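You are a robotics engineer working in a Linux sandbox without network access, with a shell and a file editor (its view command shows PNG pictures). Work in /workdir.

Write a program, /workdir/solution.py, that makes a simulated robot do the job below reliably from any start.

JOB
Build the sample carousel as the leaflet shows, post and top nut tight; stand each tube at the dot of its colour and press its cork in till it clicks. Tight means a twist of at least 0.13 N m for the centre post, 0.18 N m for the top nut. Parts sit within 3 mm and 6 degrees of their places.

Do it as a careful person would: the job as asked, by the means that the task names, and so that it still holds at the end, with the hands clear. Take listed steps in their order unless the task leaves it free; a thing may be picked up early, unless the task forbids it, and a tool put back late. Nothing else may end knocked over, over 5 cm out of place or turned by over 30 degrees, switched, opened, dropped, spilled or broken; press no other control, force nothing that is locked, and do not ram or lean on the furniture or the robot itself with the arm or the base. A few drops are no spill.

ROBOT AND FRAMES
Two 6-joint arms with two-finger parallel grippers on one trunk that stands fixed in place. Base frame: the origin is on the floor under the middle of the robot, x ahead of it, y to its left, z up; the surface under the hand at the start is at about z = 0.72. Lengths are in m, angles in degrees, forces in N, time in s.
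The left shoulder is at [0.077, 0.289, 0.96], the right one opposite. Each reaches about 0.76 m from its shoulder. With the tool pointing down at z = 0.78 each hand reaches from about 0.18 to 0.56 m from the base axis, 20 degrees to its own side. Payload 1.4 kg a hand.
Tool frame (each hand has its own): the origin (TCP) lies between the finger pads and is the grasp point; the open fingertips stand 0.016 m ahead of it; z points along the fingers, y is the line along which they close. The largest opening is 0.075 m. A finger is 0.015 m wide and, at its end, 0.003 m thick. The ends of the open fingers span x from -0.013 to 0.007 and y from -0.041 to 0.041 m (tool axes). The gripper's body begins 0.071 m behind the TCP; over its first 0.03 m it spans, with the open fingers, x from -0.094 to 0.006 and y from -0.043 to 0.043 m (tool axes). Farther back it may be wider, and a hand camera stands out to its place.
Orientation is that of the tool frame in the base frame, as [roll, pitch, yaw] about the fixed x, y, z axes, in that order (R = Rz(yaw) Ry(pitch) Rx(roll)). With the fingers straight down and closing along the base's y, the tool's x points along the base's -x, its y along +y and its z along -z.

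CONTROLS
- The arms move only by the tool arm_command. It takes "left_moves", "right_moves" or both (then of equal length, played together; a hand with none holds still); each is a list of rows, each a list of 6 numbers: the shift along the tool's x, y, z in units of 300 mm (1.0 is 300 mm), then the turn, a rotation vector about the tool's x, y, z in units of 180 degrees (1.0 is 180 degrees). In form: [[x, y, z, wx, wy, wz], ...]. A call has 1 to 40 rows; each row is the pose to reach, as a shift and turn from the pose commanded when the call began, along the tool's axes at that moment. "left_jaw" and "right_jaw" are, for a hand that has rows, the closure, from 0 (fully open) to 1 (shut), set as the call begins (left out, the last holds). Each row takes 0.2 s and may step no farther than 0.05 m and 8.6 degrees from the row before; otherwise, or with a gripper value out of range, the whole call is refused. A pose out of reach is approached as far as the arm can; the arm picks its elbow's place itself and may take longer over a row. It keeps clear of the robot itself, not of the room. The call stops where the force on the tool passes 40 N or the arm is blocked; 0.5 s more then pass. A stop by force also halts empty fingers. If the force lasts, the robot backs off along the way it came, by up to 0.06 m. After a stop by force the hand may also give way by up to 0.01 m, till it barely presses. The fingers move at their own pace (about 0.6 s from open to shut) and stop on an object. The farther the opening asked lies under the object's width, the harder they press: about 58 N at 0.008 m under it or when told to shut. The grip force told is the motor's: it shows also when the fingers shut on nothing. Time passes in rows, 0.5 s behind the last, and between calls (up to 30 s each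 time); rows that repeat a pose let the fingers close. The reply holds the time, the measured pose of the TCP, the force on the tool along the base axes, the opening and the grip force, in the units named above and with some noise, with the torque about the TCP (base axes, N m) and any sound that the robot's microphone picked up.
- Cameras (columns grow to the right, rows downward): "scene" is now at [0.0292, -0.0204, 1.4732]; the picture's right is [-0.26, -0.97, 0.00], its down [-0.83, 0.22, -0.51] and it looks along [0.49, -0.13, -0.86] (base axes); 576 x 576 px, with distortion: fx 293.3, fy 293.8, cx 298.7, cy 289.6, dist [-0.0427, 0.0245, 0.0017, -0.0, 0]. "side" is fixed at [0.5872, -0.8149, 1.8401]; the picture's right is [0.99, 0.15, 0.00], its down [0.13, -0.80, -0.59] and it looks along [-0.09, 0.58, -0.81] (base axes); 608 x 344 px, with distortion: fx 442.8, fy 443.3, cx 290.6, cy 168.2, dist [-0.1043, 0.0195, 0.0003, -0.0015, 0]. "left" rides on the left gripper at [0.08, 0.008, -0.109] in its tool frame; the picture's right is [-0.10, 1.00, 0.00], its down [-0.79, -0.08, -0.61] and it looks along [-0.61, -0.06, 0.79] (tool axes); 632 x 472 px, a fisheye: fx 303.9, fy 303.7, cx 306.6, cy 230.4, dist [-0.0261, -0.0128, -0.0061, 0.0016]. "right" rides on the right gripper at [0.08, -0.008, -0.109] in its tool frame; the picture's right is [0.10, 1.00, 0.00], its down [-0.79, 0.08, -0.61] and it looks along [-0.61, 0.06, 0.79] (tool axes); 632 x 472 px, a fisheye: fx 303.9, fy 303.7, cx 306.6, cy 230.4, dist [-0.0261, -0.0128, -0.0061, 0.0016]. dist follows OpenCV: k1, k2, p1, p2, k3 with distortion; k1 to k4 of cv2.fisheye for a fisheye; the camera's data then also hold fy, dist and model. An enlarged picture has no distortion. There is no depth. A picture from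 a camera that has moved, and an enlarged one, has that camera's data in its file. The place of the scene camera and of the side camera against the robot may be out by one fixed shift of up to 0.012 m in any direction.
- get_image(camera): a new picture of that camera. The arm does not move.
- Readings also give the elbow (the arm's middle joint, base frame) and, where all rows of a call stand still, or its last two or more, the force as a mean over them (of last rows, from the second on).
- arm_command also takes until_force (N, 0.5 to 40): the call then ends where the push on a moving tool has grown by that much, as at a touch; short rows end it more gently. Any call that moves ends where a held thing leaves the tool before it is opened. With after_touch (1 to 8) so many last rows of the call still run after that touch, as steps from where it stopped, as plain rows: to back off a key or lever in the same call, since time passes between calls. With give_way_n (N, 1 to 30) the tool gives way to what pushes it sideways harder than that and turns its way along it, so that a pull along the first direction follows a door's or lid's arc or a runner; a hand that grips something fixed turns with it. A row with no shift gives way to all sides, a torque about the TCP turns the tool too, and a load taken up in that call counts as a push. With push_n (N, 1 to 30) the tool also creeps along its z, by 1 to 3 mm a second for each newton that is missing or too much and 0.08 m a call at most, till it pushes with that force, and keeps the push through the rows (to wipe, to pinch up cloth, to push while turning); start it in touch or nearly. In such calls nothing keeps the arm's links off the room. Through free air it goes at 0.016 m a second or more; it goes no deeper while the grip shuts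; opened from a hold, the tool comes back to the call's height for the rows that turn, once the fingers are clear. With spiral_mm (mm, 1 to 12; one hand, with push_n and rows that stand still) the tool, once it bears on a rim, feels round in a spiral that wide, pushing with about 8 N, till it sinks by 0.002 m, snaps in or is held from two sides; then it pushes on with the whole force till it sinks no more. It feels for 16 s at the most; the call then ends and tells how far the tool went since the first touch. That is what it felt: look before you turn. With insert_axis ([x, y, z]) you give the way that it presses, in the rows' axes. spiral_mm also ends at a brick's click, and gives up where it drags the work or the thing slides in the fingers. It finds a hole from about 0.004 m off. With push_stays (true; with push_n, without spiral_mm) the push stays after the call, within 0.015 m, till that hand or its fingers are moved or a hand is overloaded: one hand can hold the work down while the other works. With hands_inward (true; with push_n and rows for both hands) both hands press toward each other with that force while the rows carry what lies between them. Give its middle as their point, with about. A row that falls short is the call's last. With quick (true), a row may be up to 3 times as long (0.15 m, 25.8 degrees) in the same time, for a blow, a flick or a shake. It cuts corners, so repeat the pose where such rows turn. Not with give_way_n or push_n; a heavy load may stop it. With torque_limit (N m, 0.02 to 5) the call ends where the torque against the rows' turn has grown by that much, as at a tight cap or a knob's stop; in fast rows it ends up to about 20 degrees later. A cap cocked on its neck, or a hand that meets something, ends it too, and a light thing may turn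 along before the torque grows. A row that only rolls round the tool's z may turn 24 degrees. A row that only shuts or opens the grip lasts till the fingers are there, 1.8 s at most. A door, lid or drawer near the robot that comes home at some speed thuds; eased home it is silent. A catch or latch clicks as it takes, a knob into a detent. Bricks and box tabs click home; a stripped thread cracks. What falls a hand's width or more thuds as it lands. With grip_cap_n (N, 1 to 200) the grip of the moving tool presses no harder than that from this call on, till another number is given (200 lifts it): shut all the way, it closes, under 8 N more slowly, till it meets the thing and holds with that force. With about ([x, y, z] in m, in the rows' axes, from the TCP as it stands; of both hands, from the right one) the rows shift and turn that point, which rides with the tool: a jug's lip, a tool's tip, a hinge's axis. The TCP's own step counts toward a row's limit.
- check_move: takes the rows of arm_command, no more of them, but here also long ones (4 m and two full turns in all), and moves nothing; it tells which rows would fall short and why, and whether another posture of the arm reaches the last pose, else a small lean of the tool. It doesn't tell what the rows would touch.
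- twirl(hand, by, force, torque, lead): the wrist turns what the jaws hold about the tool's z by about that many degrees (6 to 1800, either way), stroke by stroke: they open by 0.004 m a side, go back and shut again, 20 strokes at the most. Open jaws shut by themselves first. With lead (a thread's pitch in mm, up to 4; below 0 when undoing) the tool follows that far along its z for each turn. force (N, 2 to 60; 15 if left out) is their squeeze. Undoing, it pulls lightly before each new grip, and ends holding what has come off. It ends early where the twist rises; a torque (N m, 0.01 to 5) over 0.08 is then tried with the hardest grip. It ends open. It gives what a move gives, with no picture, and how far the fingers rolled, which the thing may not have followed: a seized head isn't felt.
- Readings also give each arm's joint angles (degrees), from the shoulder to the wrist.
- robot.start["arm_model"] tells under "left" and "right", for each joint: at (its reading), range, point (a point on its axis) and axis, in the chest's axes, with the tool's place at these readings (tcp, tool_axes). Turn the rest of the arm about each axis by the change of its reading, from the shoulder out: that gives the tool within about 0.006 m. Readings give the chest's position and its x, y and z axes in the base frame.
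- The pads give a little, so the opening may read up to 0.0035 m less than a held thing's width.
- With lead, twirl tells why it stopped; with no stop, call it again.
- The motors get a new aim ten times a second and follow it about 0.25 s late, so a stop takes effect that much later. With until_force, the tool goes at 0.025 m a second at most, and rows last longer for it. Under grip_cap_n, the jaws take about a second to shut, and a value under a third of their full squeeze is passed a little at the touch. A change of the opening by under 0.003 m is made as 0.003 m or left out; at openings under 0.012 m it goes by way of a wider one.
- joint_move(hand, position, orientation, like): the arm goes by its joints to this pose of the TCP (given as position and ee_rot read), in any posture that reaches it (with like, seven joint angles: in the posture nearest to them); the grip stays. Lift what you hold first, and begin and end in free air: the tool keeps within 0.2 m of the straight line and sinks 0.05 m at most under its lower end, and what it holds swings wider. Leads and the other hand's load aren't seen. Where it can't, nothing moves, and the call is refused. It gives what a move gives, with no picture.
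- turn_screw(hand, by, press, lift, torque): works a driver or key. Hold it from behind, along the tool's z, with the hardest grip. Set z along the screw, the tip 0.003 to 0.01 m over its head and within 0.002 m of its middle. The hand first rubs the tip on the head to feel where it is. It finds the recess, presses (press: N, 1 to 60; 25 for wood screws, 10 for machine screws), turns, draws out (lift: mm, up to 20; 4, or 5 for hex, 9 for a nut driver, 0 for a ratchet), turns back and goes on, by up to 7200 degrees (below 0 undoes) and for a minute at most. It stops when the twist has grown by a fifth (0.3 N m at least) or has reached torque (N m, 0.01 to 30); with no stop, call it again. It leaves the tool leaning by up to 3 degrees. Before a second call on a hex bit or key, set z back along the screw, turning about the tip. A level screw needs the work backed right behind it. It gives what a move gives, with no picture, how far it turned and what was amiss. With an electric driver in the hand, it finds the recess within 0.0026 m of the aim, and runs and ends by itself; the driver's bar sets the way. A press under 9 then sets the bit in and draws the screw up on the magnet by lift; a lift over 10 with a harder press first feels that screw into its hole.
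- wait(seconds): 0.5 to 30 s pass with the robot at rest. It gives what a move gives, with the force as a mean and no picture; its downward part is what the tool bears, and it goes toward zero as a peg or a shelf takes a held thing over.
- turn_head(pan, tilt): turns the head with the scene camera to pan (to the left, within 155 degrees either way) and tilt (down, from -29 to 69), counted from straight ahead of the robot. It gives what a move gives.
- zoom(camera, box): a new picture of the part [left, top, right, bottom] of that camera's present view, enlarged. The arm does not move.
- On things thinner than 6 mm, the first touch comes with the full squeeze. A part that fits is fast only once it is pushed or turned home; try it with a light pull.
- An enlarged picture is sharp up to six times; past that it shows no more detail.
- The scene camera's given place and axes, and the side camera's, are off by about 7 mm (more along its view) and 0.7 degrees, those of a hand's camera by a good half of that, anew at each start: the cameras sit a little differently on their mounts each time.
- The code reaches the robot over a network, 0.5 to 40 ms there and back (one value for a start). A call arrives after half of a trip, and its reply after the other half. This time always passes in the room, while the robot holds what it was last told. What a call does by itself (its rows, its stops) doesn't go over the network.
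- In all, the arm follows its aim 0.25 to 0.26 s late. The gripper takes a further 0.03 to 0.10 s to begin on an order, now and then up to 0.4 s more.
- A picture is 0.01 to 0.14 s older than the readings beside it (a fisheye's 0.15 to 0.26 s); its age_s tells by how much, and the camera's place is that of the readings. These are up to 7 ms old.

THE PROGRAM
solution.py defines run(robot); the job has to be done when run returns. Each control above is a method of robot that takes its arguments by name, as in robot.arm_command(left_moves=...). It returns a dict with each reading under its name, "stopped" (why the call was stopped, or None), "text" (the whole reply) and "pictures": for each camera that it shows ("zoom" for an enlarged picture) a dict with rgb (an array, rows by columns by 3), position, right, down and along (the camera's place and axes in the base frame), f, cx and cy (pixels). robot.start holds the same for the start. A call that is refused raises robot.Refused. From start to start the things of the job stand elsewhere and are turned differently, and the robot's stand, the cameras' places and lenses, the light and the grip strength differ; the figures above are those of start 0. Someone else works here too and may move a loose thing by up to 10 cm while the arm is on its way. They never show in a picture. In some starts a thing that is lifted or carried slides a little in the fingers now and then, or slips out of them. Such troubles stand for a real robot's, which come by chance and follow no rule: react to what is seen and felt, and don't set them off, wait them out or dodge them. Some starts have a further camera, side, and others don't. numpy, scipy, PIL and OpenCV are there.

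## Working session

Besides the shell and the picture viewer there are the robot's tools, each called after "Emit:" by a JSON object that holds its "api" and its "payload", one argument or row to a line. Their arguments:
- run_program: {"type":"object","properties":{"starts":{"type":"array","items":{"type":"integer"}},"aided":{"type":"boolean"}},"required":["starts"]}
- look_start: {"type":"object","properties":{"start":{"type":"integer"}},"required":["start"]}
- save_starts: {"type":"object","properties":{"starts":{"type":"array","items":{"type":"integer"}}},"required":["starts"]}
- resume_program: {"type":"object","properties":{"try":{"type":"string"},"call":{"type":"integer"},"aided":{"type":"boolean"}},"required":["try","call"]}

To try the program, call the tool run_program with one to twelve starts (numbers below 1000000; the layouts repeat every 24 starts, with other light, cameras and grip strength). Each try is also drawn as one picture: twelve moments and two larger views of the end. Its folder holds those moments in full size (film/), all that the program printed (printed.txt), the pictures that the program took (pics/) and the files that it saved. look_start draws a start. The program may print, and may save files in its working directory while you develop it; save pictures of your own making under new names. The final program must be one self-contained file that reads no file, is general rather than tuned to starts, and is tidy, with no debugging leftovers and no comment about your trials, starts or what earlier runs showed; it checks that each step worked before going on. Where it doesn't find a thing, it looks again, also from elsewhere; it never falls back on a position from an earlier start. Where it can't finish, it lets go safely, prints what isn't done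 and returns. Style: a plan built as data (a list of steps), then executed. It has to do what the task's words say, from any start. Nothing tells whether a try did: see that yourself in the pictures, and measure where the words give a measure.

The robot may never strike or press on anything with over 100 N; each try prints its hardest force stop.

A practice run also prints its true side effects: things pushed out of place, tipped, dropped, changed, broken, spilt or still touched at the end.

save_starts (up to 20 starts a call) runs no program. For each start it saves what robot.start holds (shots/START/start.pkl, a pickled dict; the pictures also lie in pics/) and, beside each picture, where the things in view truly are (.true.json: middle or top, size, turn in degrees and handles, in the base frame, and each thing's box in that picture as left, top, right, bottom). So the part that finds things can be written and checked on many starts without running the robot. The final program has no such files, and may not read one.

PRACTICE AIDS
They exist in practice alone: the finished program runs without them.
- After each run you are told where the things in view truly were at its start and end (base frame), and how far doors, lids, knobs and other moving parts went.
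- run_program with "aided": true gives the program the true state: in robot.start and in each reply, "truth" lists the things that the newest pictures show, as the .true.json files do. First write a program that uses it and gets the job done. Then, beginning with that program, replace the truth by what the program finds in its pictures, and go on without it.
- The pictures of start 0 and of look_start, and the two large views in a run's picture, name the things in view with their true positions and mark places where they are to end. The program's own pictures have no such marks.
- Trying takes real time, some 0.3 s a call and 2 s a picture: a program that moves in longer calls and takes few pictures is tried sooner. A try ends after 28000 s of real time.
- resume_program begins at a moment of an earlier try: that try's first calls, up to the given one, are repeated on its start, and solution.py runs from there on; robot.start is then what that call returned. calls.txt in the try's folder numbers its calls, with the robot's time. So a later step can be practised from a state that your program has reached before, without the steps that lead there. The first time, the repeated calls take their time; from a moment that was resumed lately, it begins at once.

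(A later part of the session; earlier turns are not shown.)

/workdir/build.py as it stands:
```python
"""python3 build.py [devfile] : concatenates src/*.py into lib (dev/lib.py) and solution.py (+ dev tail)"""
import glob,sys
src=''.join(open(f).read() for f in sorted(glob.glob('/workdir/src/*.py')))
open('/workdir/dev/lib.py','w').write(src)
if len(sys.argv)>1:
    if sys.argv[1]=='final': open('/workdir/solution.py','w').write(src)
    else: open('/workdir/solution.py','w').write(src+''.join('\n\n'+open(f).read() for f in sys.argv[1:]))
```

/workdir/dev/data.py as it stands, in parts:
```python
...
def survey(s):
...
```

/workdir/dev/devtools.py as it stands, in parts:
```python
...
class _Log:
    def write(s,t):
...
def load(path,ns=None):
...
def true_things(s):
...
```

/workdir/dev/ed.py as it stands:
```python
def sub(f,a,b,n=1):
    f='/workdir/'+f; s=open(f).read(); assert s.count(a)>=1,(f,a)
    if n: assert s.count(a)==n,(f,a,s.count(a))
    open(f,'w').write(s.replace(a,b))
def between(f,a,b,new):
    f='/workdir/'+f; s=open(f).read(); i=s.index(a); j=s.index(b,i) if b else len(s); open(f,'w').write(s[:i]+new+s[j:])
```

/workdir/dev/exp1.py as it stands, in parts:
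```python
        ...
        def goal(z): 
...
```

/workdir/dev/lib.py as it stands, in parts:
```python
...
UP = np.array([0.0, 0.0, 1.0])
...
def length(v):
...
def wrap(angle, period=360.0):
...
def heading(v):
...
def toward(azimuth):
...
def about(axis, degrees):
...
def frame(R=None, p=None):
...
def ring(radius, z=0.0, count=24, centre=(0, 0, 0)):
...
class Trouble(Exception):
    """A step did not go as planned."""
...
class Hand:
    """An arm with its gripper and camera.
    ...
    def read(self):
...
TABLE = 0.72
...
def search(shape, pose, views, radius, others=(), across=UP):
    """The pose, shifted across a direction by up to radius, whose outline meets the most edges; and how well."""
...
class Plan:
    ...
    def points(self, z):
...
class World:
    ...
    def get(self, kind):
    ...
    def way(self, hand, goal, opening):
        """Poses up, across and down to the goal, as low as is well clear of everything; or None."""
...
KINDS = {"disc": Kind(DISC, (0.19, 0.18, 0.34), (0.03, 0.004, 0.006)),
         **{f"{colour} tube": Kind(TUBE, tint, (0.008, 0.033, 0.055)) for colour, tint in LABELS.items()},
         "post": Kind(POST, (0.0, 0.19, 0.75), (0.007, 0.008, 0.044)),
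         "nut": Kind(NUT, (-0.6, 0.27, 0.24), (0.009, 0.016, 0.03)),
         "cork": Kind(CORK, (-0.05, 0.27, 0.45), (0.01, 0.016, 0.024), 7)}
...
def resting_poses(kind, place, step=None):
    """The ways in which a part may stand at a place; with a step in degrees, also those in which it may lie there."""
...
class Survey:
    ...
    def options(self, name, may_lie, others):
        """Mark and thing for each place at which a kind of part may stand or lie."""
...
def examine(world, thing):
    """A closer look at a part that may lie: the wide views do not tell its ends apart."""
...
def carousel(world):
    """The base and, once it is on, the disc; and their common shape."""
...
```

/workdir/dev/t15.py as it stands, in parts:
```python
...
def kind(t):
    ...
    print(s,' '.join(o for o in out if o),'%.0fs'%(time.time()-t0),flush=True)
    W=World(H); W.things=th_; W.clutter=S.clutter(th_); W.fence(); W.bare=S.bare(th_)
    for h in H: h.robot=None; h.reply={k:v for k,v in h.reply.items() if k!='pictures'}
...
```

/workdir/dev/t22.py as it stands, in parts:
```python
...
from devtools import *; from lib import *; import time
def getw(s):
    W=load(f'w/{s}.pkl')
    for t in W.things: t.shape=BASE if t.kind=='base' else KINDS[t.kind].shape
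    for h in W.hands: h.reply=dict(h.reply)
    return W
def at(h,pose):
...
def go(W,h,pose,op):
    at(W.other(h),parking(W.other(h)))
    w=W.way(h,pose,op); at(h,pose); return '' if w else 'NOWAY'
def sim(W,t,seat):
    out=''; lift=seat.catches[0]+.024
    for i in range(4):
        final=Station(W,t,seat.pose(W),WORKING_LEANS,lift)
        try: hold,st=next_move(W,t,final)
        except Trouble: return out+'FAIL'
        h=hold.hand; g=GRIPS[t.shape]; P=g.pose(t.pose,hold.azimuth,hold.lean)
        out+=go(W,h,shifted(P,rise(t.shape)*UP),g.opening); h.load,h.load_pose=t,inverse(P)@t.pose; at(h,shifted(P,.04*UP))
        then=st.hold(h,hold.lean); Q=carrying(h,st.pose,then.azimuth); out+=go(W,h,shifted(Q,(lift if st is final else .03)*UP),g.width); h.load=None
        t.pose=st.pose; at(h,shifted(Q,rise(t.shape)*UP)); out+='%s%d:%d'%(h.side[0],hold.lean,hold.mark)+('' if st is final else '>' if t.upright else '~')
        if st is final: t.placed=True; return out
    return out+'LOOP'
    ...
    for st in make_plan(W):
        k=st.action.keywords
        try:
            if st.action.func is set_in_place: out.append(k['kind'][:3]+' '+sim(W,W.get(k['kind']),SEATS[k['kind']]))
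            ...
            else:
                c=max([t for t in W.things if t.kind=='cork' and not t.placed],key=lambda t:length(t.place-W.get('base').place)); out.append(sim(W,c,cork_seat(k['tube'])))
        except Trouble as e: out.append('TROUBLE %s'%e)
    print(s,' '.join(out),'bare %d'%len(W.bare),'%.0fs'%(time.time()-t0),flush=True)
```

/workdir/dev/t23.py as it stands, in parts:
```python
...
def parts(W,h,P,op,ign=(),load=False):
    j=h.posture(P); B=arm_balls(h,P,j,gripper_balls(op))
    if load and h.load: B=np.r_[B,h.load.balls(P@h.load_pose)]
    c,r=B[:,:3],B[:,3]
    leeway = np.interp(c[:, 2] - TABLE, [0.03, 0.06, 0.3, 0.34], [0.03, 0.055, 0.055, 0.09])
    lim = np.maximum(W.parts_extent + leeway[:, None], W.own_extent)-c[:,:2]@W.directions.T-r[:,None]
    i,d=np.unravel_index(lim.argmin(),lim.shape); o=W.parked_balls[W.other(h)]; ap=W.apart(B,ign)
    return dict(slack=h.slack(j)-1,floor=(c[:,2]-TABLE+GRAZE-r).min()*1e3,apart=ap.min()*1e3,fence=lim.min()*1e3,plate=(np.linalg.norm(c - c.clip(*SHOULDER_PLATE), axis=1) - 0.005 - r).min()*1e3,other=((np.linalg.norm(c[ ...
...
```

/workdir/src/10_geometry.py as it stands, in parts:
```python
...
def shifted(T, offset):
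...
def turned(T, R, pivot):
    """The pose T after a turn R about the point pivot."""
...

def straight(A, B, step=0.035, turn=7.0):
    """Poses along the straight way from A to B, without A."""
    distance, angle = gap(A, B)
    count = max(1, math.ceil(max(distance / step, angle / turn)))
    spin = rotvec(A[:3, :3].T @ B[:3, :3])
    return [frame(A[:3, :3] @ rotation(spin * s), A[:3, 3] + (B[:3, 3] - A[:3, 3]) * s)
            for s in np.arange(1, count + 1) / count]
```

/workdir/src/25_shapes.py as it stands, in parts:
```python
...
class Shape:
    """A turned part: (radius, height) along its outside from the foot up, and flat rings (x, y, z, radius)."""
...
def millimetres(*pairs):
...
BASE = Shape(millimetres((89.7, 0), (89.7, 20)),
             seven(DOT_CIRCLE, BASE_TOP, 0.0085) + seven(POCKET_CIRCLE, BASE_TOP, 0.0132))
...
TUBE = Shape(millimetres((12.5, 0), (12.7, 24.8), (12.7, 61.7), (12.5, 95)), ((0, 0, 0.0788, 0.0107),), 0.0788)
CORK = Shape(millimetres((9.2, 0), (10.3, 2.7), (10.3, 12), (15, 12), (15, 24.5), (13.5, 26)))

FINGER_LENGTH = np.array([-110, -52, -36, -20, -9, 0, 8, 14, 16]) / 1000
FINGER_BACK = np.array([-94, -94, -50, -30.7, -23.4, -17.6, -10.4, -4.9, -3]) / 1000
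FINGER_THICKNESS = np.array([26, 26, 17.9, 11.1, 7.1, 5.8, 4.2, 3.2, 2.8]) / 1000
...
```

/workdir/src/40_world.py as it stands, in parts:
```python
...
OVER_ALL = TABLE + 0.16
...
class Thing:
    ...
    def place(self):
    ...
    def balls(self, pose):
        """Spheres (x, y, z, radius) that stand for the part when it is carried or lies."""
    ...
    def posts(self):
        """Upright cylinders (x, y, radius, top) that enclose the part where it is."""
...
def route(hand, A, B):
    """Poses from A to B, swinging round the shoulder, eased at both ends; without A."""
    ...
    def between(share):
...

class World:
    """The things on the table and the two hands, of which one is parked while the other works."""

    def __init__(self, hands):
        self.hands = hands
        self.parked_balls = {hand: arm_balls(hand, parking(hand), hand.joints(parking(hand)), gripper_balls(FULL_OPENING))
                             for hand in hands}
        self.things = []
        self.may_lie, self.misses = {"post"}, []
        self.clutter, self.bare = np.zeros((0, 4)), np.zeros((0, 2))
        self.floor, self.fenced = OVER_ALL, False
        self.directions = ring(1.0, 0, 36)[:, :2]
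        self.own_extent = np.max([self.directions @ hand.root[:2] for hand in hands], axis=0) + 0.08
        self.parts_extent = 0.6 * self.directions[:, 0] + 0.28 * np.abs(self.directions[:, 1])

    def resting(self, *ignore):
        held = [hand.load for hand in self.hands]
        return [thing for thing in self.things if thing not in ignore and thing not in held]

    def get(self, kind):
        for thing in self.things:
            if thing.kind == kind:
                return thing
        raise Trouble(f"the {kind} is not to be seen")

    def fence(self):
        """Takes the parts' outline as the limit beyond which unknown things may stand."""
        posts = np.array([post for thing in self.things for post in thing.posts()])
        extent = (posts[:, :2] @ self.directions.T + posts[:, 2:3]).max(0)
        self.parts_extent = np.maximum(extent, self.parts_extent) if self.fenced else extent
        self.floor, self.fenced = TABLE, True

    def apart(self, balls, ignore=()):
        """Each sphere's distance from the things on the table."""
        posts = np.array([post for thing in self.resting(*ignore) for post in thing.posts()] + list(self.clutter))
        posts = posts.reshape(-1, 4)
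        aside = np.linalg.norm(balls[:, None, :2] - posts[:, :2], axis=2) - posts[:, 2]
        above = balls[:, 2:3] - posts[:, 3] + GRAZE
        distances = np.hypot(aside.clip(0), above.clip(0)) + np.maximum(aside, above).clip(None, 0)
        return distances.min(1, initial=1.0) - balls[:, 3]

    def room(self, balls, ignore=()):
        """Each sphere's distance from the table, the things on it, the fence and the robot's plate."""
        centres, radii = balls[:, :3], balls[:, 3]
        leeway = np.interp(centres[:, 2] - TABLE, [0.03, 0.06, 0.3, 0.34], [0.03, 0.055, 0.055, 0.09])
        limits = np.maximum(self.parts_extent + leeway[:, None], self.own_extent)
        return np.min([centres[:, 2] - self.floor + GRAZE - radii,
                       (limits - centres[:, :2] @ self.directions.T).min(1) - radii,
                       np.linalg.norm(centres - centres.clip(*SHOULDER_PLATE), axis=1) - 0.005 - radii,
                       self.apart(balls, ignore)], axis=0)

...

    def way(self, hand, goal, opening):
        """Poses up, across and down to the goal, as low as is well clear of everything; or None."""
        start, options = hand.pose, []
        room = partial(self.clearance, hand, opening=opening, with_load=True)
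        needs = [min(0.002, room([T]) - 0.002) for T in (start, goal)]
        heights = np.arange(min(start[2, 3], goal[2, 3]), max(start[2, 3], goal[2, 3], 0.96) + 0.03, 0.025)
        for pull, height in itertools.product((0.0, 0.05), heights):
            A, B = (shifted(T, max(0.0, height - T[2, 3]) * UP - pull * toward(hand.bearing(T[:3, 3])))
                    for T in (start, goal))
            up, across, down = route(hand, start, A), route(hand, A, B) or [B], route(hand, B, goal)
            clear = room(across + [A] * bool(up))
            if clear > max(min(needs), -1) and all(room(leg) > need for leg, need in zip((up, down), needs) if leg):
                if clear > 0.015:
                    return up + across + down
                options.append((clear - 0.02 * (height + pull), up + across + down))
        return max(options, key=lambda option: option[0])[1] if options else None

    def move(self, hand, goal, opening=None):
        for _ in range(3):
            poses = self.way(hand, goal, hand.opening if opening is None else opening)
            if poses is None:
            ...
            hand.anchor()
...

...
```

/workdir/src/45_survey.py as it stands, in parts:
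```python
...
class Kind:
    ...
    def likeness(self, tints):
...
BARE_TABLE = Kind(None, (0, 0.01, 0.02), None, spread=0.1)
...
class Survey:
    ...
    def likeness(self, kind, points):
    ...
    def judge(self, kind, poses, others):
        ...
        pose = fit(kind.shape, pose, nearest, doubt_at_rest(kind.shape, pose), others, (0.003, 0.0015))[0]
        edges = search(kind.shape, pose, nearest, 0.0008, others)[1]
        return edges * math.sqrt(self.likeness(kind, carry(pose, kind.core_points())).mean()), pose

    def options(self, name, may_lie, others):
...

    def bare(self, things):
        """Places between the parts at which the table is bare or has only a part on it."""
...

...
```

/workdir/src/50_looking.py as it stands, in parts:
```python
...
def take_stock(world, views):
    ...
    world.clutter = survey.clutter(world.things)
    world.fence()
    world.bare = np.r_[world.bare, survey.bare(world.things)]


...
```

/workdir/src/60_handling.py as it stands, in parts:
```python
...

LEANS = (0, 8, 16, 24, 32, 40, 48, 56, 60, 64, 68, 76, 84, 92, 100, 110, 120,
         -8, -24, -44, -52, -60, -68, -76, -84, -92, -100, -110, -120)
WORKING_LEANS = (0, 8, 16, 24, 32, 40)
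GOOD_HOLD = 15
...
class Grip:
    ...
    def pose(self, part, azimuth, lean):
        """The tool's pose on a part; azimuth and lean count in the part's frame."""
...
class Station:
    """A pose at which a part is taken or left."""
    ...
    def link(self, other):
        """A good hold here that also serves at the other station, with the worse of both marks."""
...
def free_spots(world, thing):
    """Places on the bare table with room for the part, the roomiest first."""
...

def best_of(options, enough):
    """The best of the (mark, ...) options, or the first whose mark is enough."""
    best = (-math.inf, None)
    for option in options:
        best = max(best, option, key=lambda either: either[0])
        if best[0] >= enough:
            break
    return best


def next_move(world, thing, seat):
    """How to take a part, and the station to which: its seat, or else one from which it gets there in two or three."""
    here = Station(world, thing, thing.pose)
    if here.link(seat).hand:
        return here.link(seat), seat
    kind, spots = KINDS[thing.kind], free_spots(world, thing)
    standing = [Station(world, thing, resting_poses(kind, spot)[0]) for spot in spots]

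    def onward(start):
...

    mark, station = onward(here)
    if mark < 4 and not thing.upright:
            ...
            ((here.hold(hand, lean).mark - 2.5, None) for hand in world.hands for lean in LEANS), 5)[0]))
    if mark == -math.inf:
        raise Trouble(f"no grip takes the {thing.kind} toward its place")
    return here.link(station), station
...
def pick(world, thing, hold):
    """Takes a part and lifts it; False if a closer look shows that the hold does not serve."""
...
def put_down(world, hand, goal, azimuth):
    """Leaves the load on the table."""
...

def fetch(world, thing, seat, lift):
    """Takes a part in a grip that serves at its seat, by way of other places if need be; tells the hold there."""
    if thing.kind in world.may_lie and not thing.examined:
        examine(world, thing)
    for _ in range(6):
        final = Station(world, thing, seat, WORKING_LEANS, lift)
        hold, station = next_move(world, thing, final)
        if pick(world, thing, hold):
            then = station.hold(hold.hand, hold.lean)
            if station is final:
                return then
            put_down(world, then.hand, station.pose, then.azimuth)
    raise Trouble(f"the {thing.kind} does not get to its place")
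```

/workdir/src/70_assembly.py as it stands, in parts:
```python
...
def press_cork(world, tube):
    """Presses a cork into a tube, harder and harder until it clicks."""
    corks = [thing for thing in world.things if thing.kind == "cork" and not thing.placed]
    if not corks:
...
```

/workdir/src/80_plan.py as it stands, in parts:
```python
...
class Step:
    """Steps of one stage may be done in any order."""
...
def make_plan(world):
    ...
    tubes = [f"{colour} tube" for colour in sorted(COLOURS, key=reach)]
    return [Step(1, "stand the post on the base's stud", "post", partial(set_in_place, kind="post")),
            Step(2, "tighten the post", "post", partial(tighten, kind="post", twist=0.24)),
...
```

```bash
cd /workdir; python3 - <<'E'
import sys; sys.path.insert(0,'dev')
from ed import *
f='src/40_world.py'
between(f,'''        self.floor, self.fenced = OVER_ALL, False''','''    def resting''','''        self.floor, self.outermost = OVER_ALL, np.zeros((0, 4))
        self.directions = ring(1.0, 0, 8)[:, :2]
        self.extent = 0.6 * self.directions[:, 0] + 0.28 * np.abs(self.directions[:, 1])

''')
between(f,'''    def fence(self):''','''    def apart''','''    def fence(self, table_yaw):
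        """Takes the parts' outline, along the table's edges, as the limit beyond which unknown things may stand."""
        self.outermost = np.r_[self.outermost, [post for thing in self.things for post in thing.posts()]]
        self.directions = (ring(1.0, 0, 8) @ about(UP, table_yaw).T)[:, :2]
        self.extent = (self.outermost[:, :2] @ self.directions.T + self.outermost[:, 2:3]).max(0) + [0, 0.04] * 4
        self.floor = TABLE

''')
between(f,'''        leeway = np.interp''','''        return np.min([centres''','''        leeway = np.interp(centres[:, 2] - TABLE, [0.02, 0.08, 0.3, 0.34], [0.025, 0.06, 0.06, 0.09])
        shoulders = np.max([self.directions @ hand.root[:2] for hand in self.hands], axis=0)
        limits = np.maximum(self.extent + leeway[:, None], shoulders + 0.08)
''')
f='src/45_survey.py'
sub(f,'''    def bare(self, things):''','''    def table_yaw(self):
        """The direction of the table's edges, up to a quarter turn."""
        bare = cv2.GaussianBlur(self.likeness(BARE_TABLE, self.plan.points(TABLE)).astype(np.float32), (0, 0), 3)
        along_x, along_y = np.gradient(bare)
        slopes = along_x + 1j * along_y
        return math.degrees(np.angle((np.abs(slopes) ** 2 * np.exp(4j * np.angle(slopes))).sum())) / 4

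    def bare(self, things):''')
sub(f,'''        edges = search(kind.shape, pose, nearest, 0.0008, others)[1]
''','''        edges = search(kind.shape, pose, nearest, 0.0008, others)[1]
        pose[2, 3] = max(pose[2, 3], place[2])
''')
sub('src/50_looking.py','world.fence()','world.fence(survey.table_yaw())')
sub('dev/t15.py','W.fence()','W.fence(S.table_yaw()); print("   yaw %.1f"%S.table_yaw(),T[0]["dyaw"])')
f='src/60_handling.py'
between(f,'LEANS = (0, 8','WORKING_LEANS','''LEANS = (0, 8, 16, 24, 32, 40, 48, 56, 60, 64, 68, 72, 76, 84, 92, 100, 110, 120,
         -8, -16, -24, -32, -44, -52, -60, -68, -76, -84, -92, -100, -110, -120)
''')
sub('dev/t23.py','''    leeway = np.interp(c[:, 2] - TABLE, [0.03, 0.06, 0.3, 0.34], [0.03, 0.055, 0.055, 0.09])
    lim = np.maximum(W.parts_extent + leeway[:, None], W.own_extent)''','''    leeway = np.interp(c[:, 2] - TABLE, [0.02, 0.08, 0.3, 0.34], [0.025, 0.06, 0.06, 0.09])
    lim = np.maximum(W.extent + leeway[:, None], np.max([W.directions @ hand.root[:2] for hand in W.hands], axis=0)+.08)''')
sub('dev/t23.py',"%(d*10,","%(heading(W.directions[d]),")
E
python3 build.py; cd dev; (timeout 580 python3 t15.py 0 1 2 3 4 11 13 > /tmp/a.txt 2>&1 &  timeout 580 python3 t15.py 6 5 7 8 9 18 > /tmp/b.txt 2>&1; wait); cat /tmp/a.txt /tmp/b.txt | grep -A0 yaw | tr '\n' ' '
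```

```text
   yaw 38.4 -1.4012749667745894 --    yaw 41.6 -0.9623729511295382 --    yaw 0.4 0.06395750421570348 --    yaw -1.5 -1.9068570338156083 --    yaw 39.1 -1.321978653705169 --    yaw 42.2 0.010979313064331739 --    yaw 5.2 1.6416548707454366 --    yaw -2.1 -0.03612517602933623 --    yaw 35.1 -1.922264409241633 --    yaw -4.0 0.5842177596112103 --    yaw 44.4 -1.2249272360518453 --    yaw 0.3 -0.31196569285697234 --    yaw 44.7 -0.1930106148921486 
```

```bash
cd /workdir; python3 - <<'E'
import sys; sys.path.insert(0,'dev')
from ed import *
f='src/45_survey.py'
between(f,'''    def table_yaw(self):''','''    def bare(self, things):''','''    def table_yaw(self):
        """The direction across the longest straight edge of the bare table."""
        slopes = np.dstack(np.gradient(self.likeness(BARE_TABLE, self.plan.points(TABLE)))).reshape(-1, 2)

        def sharpness(yaw):
            across = toward(yaw)[:2]
            lines = (self.plan.xy @ across).ravel() / (3 * self.plan.cell)
            return np.square(np.bincount((lines - lines.min()).astype(int), slopes @ across)).sum()

        return max(range(-90, 90), key=sharpness)

''')
E
python3 build.py; cd dev; (timeout 580 python3 t15.py 0 1 2 3 4 11 13 > /tmp/a.txt 2>&1 &  timeout 580 python3 t15.py 6 5 7 8 9 18 > /tmp/b.txt 2>&1; wait); cat /tmp/a.txt /tmp/b.txt | grep -A0 yaw | cut -c1-20| tr '\n' ' '
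```

```text
   yaw -46.0 -1.4012 --    yaw -45.0 -0.9623 --    yaw 0.0 0.0639575 --    yaw -3.0 -1.90685 --    yaw -46.0 -1.3219 --    yaw -44.0 0.01097 --    yaw 0.0 1.6416548 --    yaw 0.0 -0.036125 --    yaw -47.0 -1.9222 --    yaw 0.0 0.5842177 --    yaw -46.0 -1.2249 --    yaw 0.0 -0.311965 --    yaw -45.0 -0.1930 
```

```bash
cd /workdir/dev; python3 - <<'E'
import re
s=open('t22.py').read()
s=s.replace("w=W.way(h,pose,op); at(h,pose); return '' if w else 'NOWAY'","""w=W.way(h,pose,op)
    if not w and os.environ.get('WHY'):
        from t23 import parts,fmt
        print('NOWAY',h.side,'load' if h.load else '',h.pose[:3,3].round(3),fmt(parts(W,h,h.pose,op,(),True)),'->',pose[:3,3].round(3),fmt(parts(W,h,pose,op,(),True)))
    at(h,pose); return '' if w else 'NOWAY'""")
open('t22.py','w').write(s)
E
export WHY=1; (timeout 580 python3 t22.py 0 1 2 3 4 11 > /tmp/a.txt 2>&1 &  timeout 580 python3 t22.py 6 7 8 9 18 > /tmp/b.txt 2>&1; wait); cat /tmp/a.txt /tmp/b.txt
```

```text
0 pos r-92:9~r60:9>r0:16 [r8 200] dis r0:15 nut r0:15 [r8 200] pur l16:18>r16:15 pin l32:13 blu r40:10 yel l40:12 gre l56:14>r16:15 red l60:13>r16:15 ora l60:13>r16:15 l24:17>r16:15 r32:13 r16:14 r16:15 r16:14 r16:14 r16:13 bare 1193 27s
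NOWAY left load [ 0.279 -0.159  0.846]  dir -45 z 0.95 ball 25/27 j [ 59.  36.  94.  15.  71. -26.] -> [0.508 0.071 0.906]  dir -45 z 1.01 ball 22/86 j [28. 28. 93. 21. 96.  5.]
1 pos l-44:5>l16:18 [l16 150] dis l32:16 nut l16:18 [l24 140] pin l16:15 yel l32:13 pur l32:13 blu l32:13 gre l40:12 red l56:13>r32:13 ora l68:9>NOWAYl40:12 l16:14 l40:11 l24:14 r24:14 l16:14 r32:13 l16:14 bare 1105 17s
NOWAY right load [0.44  0.301 0.843]  dir 90 z 0.77 ball 86/14 j [57. 71. 47. -1. 90.  2.] -> [ 0.512 -0.343  0.833]  dir -90 z 0.88 ball 14/27 j [ -8.  26. 138. -47.  82.  -2.]
2 pos r-52:10>r16:18 [r24 140] dis r16:16 nut r16:15 [r32 140] pur NOWAYr64:12>r32:13 yel r40:13 pin r24:14 ora l40:10 red l40:5 gre l24:13 blu l32:13 r40:13 r16:14 r24:14 r32:13 r24:14 r16:13 l32:13 bare 1048 20s
3 pos r-44:9>r8:18 [r8 200] dis r8:15 nut r16:18 [r16 180] yel l24:14 pur l32:13 pin l16:15 ora l24:13 blu l16:15 red l32:13 gre l24:14 l16:14 r24:14 r16:14 r24:14 l16:14 r8:15 r16:14 bare 1073 13s
4 pos r-92:9~l-44:7>l16:18 [r8 200] dis r0:11 nut r8:17 [r8 200] pin l16:14 pur l32:13 yel l24:14 blu l32:13 gre l32:14 red l40:12 ora l56:13>r24:14 l40:3 l24:14 r40:9 l24:14 r16:15 l16:14 r16:13 bare 1016 27s
NOWAY left load [0.707 0.029 0.843]  dir -44 z 0.77 ball 86/86 j [21. 67. 52. -8. 82. -3.] -> [ 0.317 -0.231  0.833]  dir -44 z 0.93 ball 25/27 j [ 55.  50.  87. -17.  49. -23.]
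11 pos r60:10>l32:17 [r8 200] dis r0:15 nut r0:16 [r8 200] pur l40:7 pin l32:13 ora l40:6 blu r32:13 yel l32:13 gre r48:11>r8:15 red NOWAYl64:11>r16:15 l40:11 l40:8 r16:14 l40:12 r24:14 r8:15 r16:14 bare 1098 15s
6 pos r110:9~r60:9>l8:17 [l8 200] dis r0:16 nut r8:18 [r8 200] ora l32:13 pur l32:12 yel r16:15 pin l8:15 red l24:14 gre l16:14 blu l16:15 l16:13 r16:13 r16:14 r16:14 r24:14 r16:14 l16:14 bare 992 17s
7 pos r-52:4>r0:16 [l8 200] dis r0:16 nut r0:16 [l8 200] yel l16:15 pur l24:14 pin l8:15 ora l24:13 gre l16:14 blu l16:15 red l24:14 r8:14 r24:14 r16:15 r8:12 l8:14 l16:14 r8:12 bare 929 22s
NOWAY left load [ 0.39  -0.168  0.777]  dir -46 z 0.77 ball 86/90 j [ 52.  53.  85.  -2.  75. -31.] -> [ 0.332 -0.052  0.796]  dir -46 z 0.80 ball 22/84 j [34. 66. 63. 66. 50. 66.]
NOWAY left load [0.656 0.026 0.843]  dir -46 z 0.77 ball 86/86 j [ 26.  57.  73. -13.  99.   2.] -> [ 0.311 -0.237  0.833]  dir -46 z 0.93 ball 25/27 j [ 54.  56.  74.   1.  43. -34.]
NOWAY left load [0.722 0.21  0.843]  dir 44 z 0.94 ball 25/86 j [  8.  60.  68. -12.  94.  -1.] -> [ 0.311 -0.237  0.833]  dir -46 z 0.93 ball 25/27 j [ 54.  56.  74.   1.  43. -34.]
NOWAY left load [0.691 0.064 0.843]  dir -46 z 0.77 ball 86/86 j [ 20.  61.  65. -10.  91.  -2.] -> [ 0.311 -0.237  0.833]  dir -46 z 0.93 ball 25/27 j [ 54.  56.  74.   1.  43. -34.]
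8 pos NOWAYl-44:5>r0:15 [r8 200] dis r0:6 nut r8:18 [r8 200] pur l40:12 yel l24:14 pin l32:13 blu l40:12 gre NOWAYl64:11>r16:15 ora NOWAYl64:11>r24:13 red NOWAYl64:11>r16:15 l40:11 l16:14 l24:14 r24:14 r16:14 r16:13 r16:14 bare 1165 18s
NOWAY left load [0.202 0.29  0.784] plate 9 dir 0 z 0.99 ball 2/13 j [ 22.  24. 137.  39.  99. -24.] -> [ 0.323 -0.116  0.774]  dir 0 z 0.81 ball 22/25 j [ 46.  53.  82.  35.  67. 105.]
9 pos r-44:10>l0:16 [l8 200] dis l16:18 nut l0:16 [l8 200] pin l8:15 yel l8:15 blu l8:15 pur l8:15 gre l16:15 ora l24:14 red l16:14 r-32:16>l8:14 NOWAYl-24:13>r16:14 l16:14 l0:11 l0:4 l24:13 FAIL bare 1370 41s
NOWAY left load [0.673 0.033 0.846]  dir -45 z 0.78 ball 86/86 j [ 22.  57.  79. -29.  86.  -2.] -> [ 0.312 -0.294  0.832]  dir -45 z 0.93 ball 25/27 j [ 56.  64.  65. -12.  38. -24.]
NOWAY left load [ 0.684 -0.015  0.842]  dir -45 z 0.77 ball 86/86 j [ 20.  69.  55. -14.  59. -12.] -> [ 0.312 -0.294  0.832]  dir -45 z 0.93 ball 25/27 j [ 56.  64.  65. -12.  38. -24.]
NOWAY left load [0.757 0.152 0.842]  dir 45 z 0.94 ball 25/86 j [ 13.  69.  52. -11.  95.   2.] -> [ 0.311 -0.294  0.832]  dir -45 z 0.93 ball 25/27 j [ 56.  64.  61.  -3.  40. -27.]
18 pos r0:15 [r8 200] dis r8:15 nut r8:18 [r8 200] pur r40:11 blu r40:13 pin l32:13 yel l40:13 red NOWAYl72:10>r16:15 gre NOWAYl72:10>r16:15 ora NOWAYl68:9>r24:14 r40:13 r-16:18>r16:14 r16:14 r16:14 r24:13 r16:14 r16:13 bare 1173 19s
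```

```bash
cd /workdir; python3 - <<'E'
import sys; sys.path.insert(0,'dev')
from ed import *
f='src/60_handling.py'
between(f,'def best_of','def next_move','')
f='src/10_geometry.py'
sub(f,'''def straight(A, B''','''def best_of(options, enough):
    """The best of the (mark, thing) options, or the first whose mark is enough."""
    best = (-math.inf, None)
    for option in options:
        best = max(best, option, key=lambda either: either[0])
        if best[0] >= enough:
            break
    return best


def straight(A, B''')
f='src/40_world.py'
sub(f,'''class World:''','''def overpasses(start, goal):
    """Corners for ways straight up, across and straight down, ever higher."""
    for height in np.arange(min(start[2, 3], goal[2, 3]), max(start[2, 3], goal[2, 3], 0.96) + 0.03, 0.025):
        yield [shifted(T, max(0.0, height - T[2, 3]) * UP) for T in (start, goal)]


def detours(hand, start, goal):
    """Corners for ways that swerve at random."""
    chance = np.random.default_rng(0)
    for _ in range(200):
        A, B = (shifted(T, chance.uniform([-0.08, -0.08, 0], [0.05, 0.08, 0.15]) * chance.random()) for T in (start, goal))
        across = route(hand, A, B)
        middle = shifted(across[len(across) // 2], chance.uniform([-0.12, -0.1, -0.03], [0.1, 0.1, 0.14]))
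        yield [A, turned(middle, about(UP, chance.uniform(-30, 30)), middle[:3, 3]), B]


class World:''')
between(f,'''    def way(self''','''    def move(self''','''    def way(self, hand, goal, opening):
        """Poses that lead to the goal as directly as is well clear of everything; or None."""
        start = hand.pose
        room = partial(self.clearance, hand, opening=opening, with_load=True)
        needs = [min(0.002, room([T]) - 0.002) for T in (start, goal)]

        def ways(all_corners):
            for corners in all_corners:
                if room(corners) > max(min(needs), -1):
                    up, *legs, down = (route(hand, A, B) for A, B in zip([start] + corners, corners + [goal]))
                    across = sum(legs, [])
                    clear = room(up[-1:] + across or [goal])
                    if clear > max(min(needs), -1) and all(room(leg) > need for leg, need in zip((up, down), needs) if leg):
                        yield clear - 0.0001 * len(up + down), up + across + down or [goal]

        best = best_of(ways(overpasses(start, goal)), 0.014)
        return best_of(itertools.chain([best], ways(detours(hand, start, goal))), 0.006)[1]

''')
E
python3 build.py; cd dev; python3 - <<'E'
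s=open('t22.py').read()
s=s.replace("except Trouble: return out+'FAIL'","""except Trouble:
            if os.environ.get('WHY'):
                from t23 import why; print('at',t.place.round(3)); why(W,t,top=3); print('seat',seat.pose(W)[:3,3].round(3)); why(W,t,seat.pose(W),top=4)
            return out+'FAIL'""")
open('t22.py','w').write(s)
E
export WHY=1; (timeout 580 python3 t22.py 1 2 11 > /tmp/a.txt 2>&1 &  timeout 580 python3 t22.py 8 9 18 > /tmp/b.txt 2>&1; wait); cat /tmp/a.txt /tmp/b.txt
```

```text
1 pos l-44:5>l16:18 [l16 150] dis l32:16 nut l16:18 [l24 140] pin l16:15 yel l32:13 pur l32:13 blu l32:13 gre l40:12 red l56:13>r32:13 ora l68:9>l40:12 l16:14 l40:11 l24:14 r24:14 l16:14 r32:13 l16:14 bare 1105 16s
2 pos r-52:10>r16:18 [r24 140] dis r16:16 nut r16:15 [r32 140] pur r64:12>r32:13 yel r40:13 pin r24:14 ora l40:10 red l40:5 gre l24:13 blu l32:13 r40:13 r16:14 r24:14 r32:13 r24:14 r16:13 l32:13 bare 1048 15s
11 pos r60:10>l32:17 [r8 200] dis r0:15 nut r0:16 [r8 200] pur l40:7 pin l32:13 ora l40:6 blu r32:13 yel l32:13 gre r48:11>r8:15 red l64:11>r16:15 l40:11 l40:8 r16:14 l40:12 r24:14 r8:15 r16:14 bare 1098 13s
8 pos l-44:5>r0:15 [r8 200] dis r0:6 nut r8:18 [r8 200] pur l40:12 yel l24:14 pin l32:13 blu l40:12 gre l64:11>r16:15 ora l64:11>r24:13 red l64:11>r16:15 l40:11 l16:14 l24:14 r24:14 r16:14 r16:13 r16:14 bare 1165 15s
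at [0.241 0.134 0.72 ]
   left -44 271 floor 0 apart 5 plate -1 dir 0 z 0.74 ball 25/17 j [ 60.  62.  91.  65. 109. -24.]
   left -32 271 floor 12 apart -3 plate -1 dir 0 z 0.76 ball 25/17 j [ 59.  51. 104.  51. 106. -29.]
   left -24 271 floor 12 apart -5 plate -2 dir 180 z 0.80 ball 14/17 j [ 57.  44. 112.  43. 102. -33.]
seat [0.379 0.097 0.813]
   right 56 190 apart 9 dir 0 z 0.83 ball 36/31 j [ 61.  36. 103.  -5. 129.  36.]
   left 56 190 apart 9 dir 0 z 0.83 ball 36/31 j [ 48.  16. 137. -13. 134.  39.]
   left 48 180 apart 9 dir 0 z 0.94 ball 85/30 j [ 43.  12. 136. -11. 120.  29.]
   right 48 190 apart 9 dir 0 z 0.94 ball 84/31 j [ 59.  37.  96.   9. 123.  39.]
9 pos r-44:10>l0:16 [l8 200] dis l16:18 nut l0:16 [l8 200] pin l8:15 yel l8:15 blu l8:15 pur l8:15 gre l16:15 ora l24:14 red l16:14 r-32:16>l8:14 l-24:13>r16:14 l16:14 l0:11 l0:4 l24:13 FAIL bare 1370 37s
18 pos r0:15 [r8 200] dis r8:15 nut r8:18 [r8 200] pur r40:11 blu r40:13 pin l32:13 yel l40:13 red l72:10>r16:15 gre l72:10>r16:15 ora l68:9>r24:14 r40:13 r-16:18>r16:14 r16:14 r16:14 r24:13 r16:14 r16:13 bare 1173 20s
```

```bash
cd /workdir/dev; cat devtools.py; python3 - <<'E'
from devtools import *
for t in true_things(9): print({k:v for k,v in t.items() if k not in('box','handles')})
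E
```

```text
import pickle, sys, os, cv2, numpy as np, json, glob
np.set_printoptions(precision=4,suppress=True,linewidth=160)
class _Log:
    def write(s,t):
        with open('dev.log','a') as f: f.write(t)
    def flush(s): pass
LOG=_Log()
class _P(pickle.Pickler):
    def persistent_id(s,o):
        if isinstance(o,np.ndarray) and o.dtype==np.uint8 and o.ndim==3: return ('png',cv2.imencode('.png',o)[1].tobytes())
        if type(o).__name__ in ('View','Thing','Shape','Plan','Stack'): return ('obj',type(o).__name__,id(o),{k:v for k,v in o.__dict__.items() if k not in ('edge_fields','tints','smoothed')})
        return None
def dump(o,path):
    with open(path,'wb') as f: _P(f).dump(o)
def load(path,ns=None):
    if ns is None:
        import lib; ns=lib.__dict__
    memo={}
    class U(pickle.Unpickler):
        def persistent_load(s,p):
            if p[0]=='png': return cv2.imdecode(np.frombuffer(p[1],np.uint8),1)
            if p[2] not in memo:
                o=object.__new__(ns[p[1]]); o.__dict__.update(p[3]); p[1]=='View' and o.__dict__.update(edge_fields={},smoothed={}); p[1]=='Shape' and o.__dict__.setdefault('holes',()); memo[p[2]]=o
            return memo[p[2]]
    with open(path,'rb') as f: return U(f).load()
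def true_things(s):
    th={}
    for f in glob.glob(f'/workdir/shots/{s%24}/pics/*.true.json'):
        for t in json.load(open(f))['things']: th[(t['name'],tuple(t['centre']))]=t
    return list(th.values())
{'name': 'carousel base', 'centre': [0.375, 0.15, 0.736], 'size': [0.18, 0.18, 0.032], 'yaw': -90.0, 'tilt': 0, 'foot_top_z': [0.72, 0.752]}
{'name': 'tube disc', 'centre': [0.372, -0.122, 0.729], 'size': [0.144, 0.144, 0.018], 'yaw': -94.0, 'tilt': 0, 'foot_top_z': [0.72, 0.738]}
{'name': 'mint tube', 'centre': [0.413, 0.36, 0.771], 'size': [0.025, 0.025, 0.095], 'yaw': -90.0, 'tilt': 0, 'foot_top_z': [0.724, 0.819]}
{'name': 'chamomile tube', 'centre': [0.357, 0.385, 0.771], 'size': [0.025, 0.025, 0.095], 'yaw': -90.0, 'tilt': 0, 'foot_top_z': [0.724, 0.819]}
{'name': 'hibiscus tube', 'centre': [0.413, 0.41, 0.771], 'size': [0.025, 0.025, 0.095], 'yaw': -90.0, 'tilt': 0, 'foot_top_z': [0.724, 0.819]}
{'name': 'lavender tube', 'centre': [0.347, 0.513, 0.767], 'size': [0.025, 0.025, 0.095], 'yaw': -82.0, 'tilt': 0, 'foot_top_z': [0.72, 0.815]}
{'name': 'marigold tube', 'centre': [0.288, 0.583, 0.767], 'size': [0.025, 0.025, 0.095], 'yaw': -95.0, 'tilt': 0, 'foot_top_z': [0.72, 0.815]}
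{'name': 'cornflower tube', 'centre': [0.413, 0.31, 0.771], 'size': [0.025, 0.025, 0.095], 'yaw': -90.0, 'tilt': 0, 'foot_top_z': [0.724, 0.819]}
{'name': 'rose tube', 'centre': [0.357, 0.335, 0.771], 'size': [0.025, 0.025, 0.095], 'yaw': -90.0, 'tilt': 0, 'foot_top_z': [0.724, 0.819]}
{'name': 'centre post', 'centre': [0.436, 0.011, 0.731], 'size': [0.022, 0.022, 0.077], 'yaw': -139.0, 'tilt': 90, 'foot_top_z': [0.72, 0.742]}
{'name': 'top nut', 'centre': [0.336, 0.023, 0.737], 'size': [0.03, 0.03, 0.034], 'yaw': -91.0, 'tilt': 0, 'foot_top_z': [0.72, 0.754]}
{'name': 'cork', 'centre': [0.286, 0.323, 0.733], 'size': [0.03, 0.03, 0.026], 'yaw': 76.0, 'tilt': 0, 'foot_top_z': [0.72, 0.746]}
{'name': 'cork', 'centre': [0.297, 0.27, 0.733], 'size': [0.03, 0.03, 0.026], 'yaw': 8.0, 'tilt': 0, 'foot_top_z': [0.72, 0.746]}
{'name': 'cork', 'centre': [0.209, 0.289, 0.733], 'size': [0.03, 0.03, 0.026], 'yaw': -24.0, 'tilt': 0, 'foot_top_z': [0.72, 0.746]}
{'name': 'cork', 'centre': [0.241, 0.228, 0.733], 'size': [0.03, 0.03, 0.026], 'yaw': -94.0, 'tilt': 0, 'foot_top_z': [0.72, 0.746]}
{'name': 'cork', 'centre': [0.248, 0.137, 0.733], 'size': [0.03, 0.03, 0.026], 'yaw': -113.0, 'tilt': 0, 'foot_top_z': [0.72, 0.746]}
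```

```bash
cd /workdir; python3 - <<'E'
import sys; sys.path.insert(0,'dev')
from ed import *
f='src/60_handling.py'
between(f,'def fetch(',None,'''def fetch(world, thing, seat, lift):
    """Takes a part in a grip that serves at its seat, by way of other places if need be; tells the hold there."""
    if thing.kind in world.may_lie and not thing.examined:
        examine(world, thing)
    for _ in range(6):
        final = Station(world, thing, seat, WORKING_LEANS, lift)
        hold, station = next_move(world, thing, final)
        if pick(world, thing, hold):
            then = station.hold(hold.hand, hold.lean)
            if station is final:
                return then
            put_down(world, then.hand, station.pose, then.azimuth)
    raise Trouble(f"the {thing.kind} does not get to its place")


def hemmed_in(world, cork, pose):
    """Whether a cork at a pose would be hard to take once the tubes stand in the carousel."""
    later = copy.copy(world)
    later.things = [thing for thing in world.things if thing.shape is CORK]
    later.things.append(Thing("carousel", FINISHED_CAROUSEL, world.get("base").pose))
    station = Station(later, cork, pose)
    return station.link(station).mark < 6


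def make_room(world):
    """Moves the corks that the finished carousel would hem in to roomier places."""
    for cork in world.loose("cork"):
        if hemmed_in(world, cork, cork.pose):
            here = Station(world, cork, cork.pose)
            stations = (Station(world, cork, resting_poses(KINDS["cork"], spot)[0]) for spot in free_spots(world, cork))
            _, station = best_of(((here.link(there).mark, there) for there in stations
                                  if not hemmed_in(world, cork, there.pose)), 9)
            if station and pick(world, cork, here.link(station)):
                then = station.link(here)
                put_down(world, then.hand, station.pose, then.azimuth)
''')
sub(f,'''            _, station = best_of(((here.link(there).mark, there) for there in stations
                                  if not hemmed_in(world, cork, there.pose)), 9)
            if station and pick(world, cork, here.link(station)):
                then = station.link(here)
                put_down(world, then.hand, station.pose, then.azimuth)
''','''            _, station = best_of(((here.link(there).mark, there) for there in stations
                                  if not hemmed_in(world, cork, there.pose)), 9)
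            if station:
                relay(world, cork, here.link(station), station)
''')
sub(f,'''        if pick(world, thing, hold):
            then = station.hold(hold.hand, hold.lean)
            if station is final:
                return then
            put_down(world, then.hand, station.pose, then.azimuth)
''','''        if station is not final:
            relay(world, thing, hold, station)
        elif pick(world, thing, hold):
            return final.hold(hold.hand, hold.lean)
''')
sub(f,'''def fetch(''','''def relay(world, thing, hold, station):
    if pick(world, thing, hold):
        put_down(world, hold.hand, station.pose, station.hold(hold.hand, hold.lean).azimuth)


def fetch(''')
sub(f,'''    if here.link(seat).hand:
        return here.link(seat), seat
''','''    direct = here.link(seat)
    if direct.mark > 4:
        return direct, seat
''')
between(f,'''    mark, station = onward(here)''','''    if mark == -math.inf:
        raise Trouble(f"no grip''','''    def options():
        yield direct.mark + 3, seat
        yield onward(here)
        for spot in () if thing.upright else spots[:6]:
            for pose in resting_poses(kind, spot, 30)[1:]:
                via = Station(world, thing, pose)
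                if world.apart(thing.balls(pose), [thing]).min() > 0.015 and here.link(via).hand:
                    yield min(here.link(via).mark, onward(via)[0]) - 2, via

    mark, station = best_of(options(), min(4.0, here.link(here).mark - 2))
''')
sub('src/25_shapes.py','''
FINGER_LENGTH =''','''FINISHED_CAROUSEL = Shape(millimetres((72, 0), (72, 123)))

FINGER_LENGTH =''')
sub('src/40_world.py','''    def get(self, kind):''','''    def loose(self, kind):
        return [thing for thing in self.things if thing.kind == kind and not thing.placed]

    def get(self, kind):''')
sub('src/70_assembly.py','''corks = [thing for thing in world.things if thing.kind == "cork" and not thing.placed]''','''corks = world.loose("cork")''')
sub('src/80_plan.py','''    return [Step(1,''','''    return [Step(0, "make room around the base", "cork", make_room),
            Step(1,''')
E
python3 build.py; cd dev; python3 - <<'E'
s=open('t22.py').read()
s=s.replace("def getw(s):\n","""def truew(s):
    from t15 import kind
    class R: start=pickle.load(open(f'/workdir/shots/{s}/start.pkl','rb'))
    W=World([Hand(R,k) for k in ('left','right')]); T=true_things(s)
    for t in T:
        k=kind(t); sh=BASE if k=='base' else KINDS[k].shape
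        Rm=about(UP,t['yaw']-90)
        if k=='post' and t['tilt']>45:
            Rm=about(UP,t['yaw']+FLIP)@about([0,1,0],90); P=frame(Rm,t['centre']-Rm[:,2]*.0385)
        else: P=frame(Rm,[*t['centre'][:2],t['foot_top_z'][0]])
        W.things.append(Thing(k,sh,P,k=='base'))
    b=W.get('base').place; yaw=-45 if abs(wrap(heading(W.get('disc').place-b)+90))>25 or W.get('orange tube').place[0]>.6 else 0
    rk=np.array([t.place for t in W.things if t.shape is TUBE and t.place[2]>.722])
    u=rk[:,:2]-rk[:,:2].mean(0); yaw=min((0,-45),key=lambda a:np.ptp(np.array([t.place for t in W.things])@toward(a)))
    cl=[p[:2]+.02*(i*toward(yaw)+j*toward(yaw+90))[:2] for p in rk for i in (-1,0,1) for j in(-1,0,1)]
    W.clutter=np.c_[cl,np.full(len(cl),.014),np.full(len(cl),.752)]; W.fence(yaw)
    g=np.mgrid[0:1:.009,-.7:.8:.009].reshape(2,-1).T; D=ring(1.,0,36)[:,:2]
    W.bare=g[(g@D.T<np.max([D@t.place[:2] for t in W.things],axis=0)).all(1)]
    return W
FLIP=int(os.environ.get('FLIP',0))
def getw(s):
    if s>=100: return truew(s-100)
""")
s=s.replace("""        k=st.action.keywords
""","""        if st.action is make_room:
            import lib
            def rl(W,t,hold,station): out.append('room %s%d:%d'%(hold.hand.side[0],hold.lean,hold.mark)); t.pose=station.pose
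            lib.relay=rl; make_room(W); continue
        k=st.action.keywords
""").replace("""            else:
                c=max([t for t in W.things if t.kind=='cork' and not t.placed],""","""            else:
                if not W.loose('cork'): W.things.append(Thing('cork',CORK,spare)); W.loose('cork')
                spare=min(W.loose('cork'),key=lambda t:length(t.place-W.get('base').place)).pose if len(W.loose('cork'))>2 else spare
                c=max([t for t in W.things if t.kind=='cork' and not t.placed],""")
open('t22.py','w').write(s)
E
python3 - <<'E'
from t22 import *
for s in (0,3,4,6,9):
    a=getw(s).get('post'); b=truew(s).get('post'); print(s,a.pose[:3,2].round(2),b.pose[:3,2].round(2))
E
```

```text
0 [-0.09 -1.   -0.  ] [-0.05 -1.    0.  ]
3 [-0.66 -0.75 -0.  ] [-0.62 -0.79  0.  ]
4 [ 0.09 -1.   -0.  ] [ 0.07 -1.    0.  ]
6 [ 0.92 -0.39  0.  ] [ 0.93 -0.37  0.  ]
9 [-0.78 -0.62 -0.  ] [-0.75 -0.66  0.  ]
```

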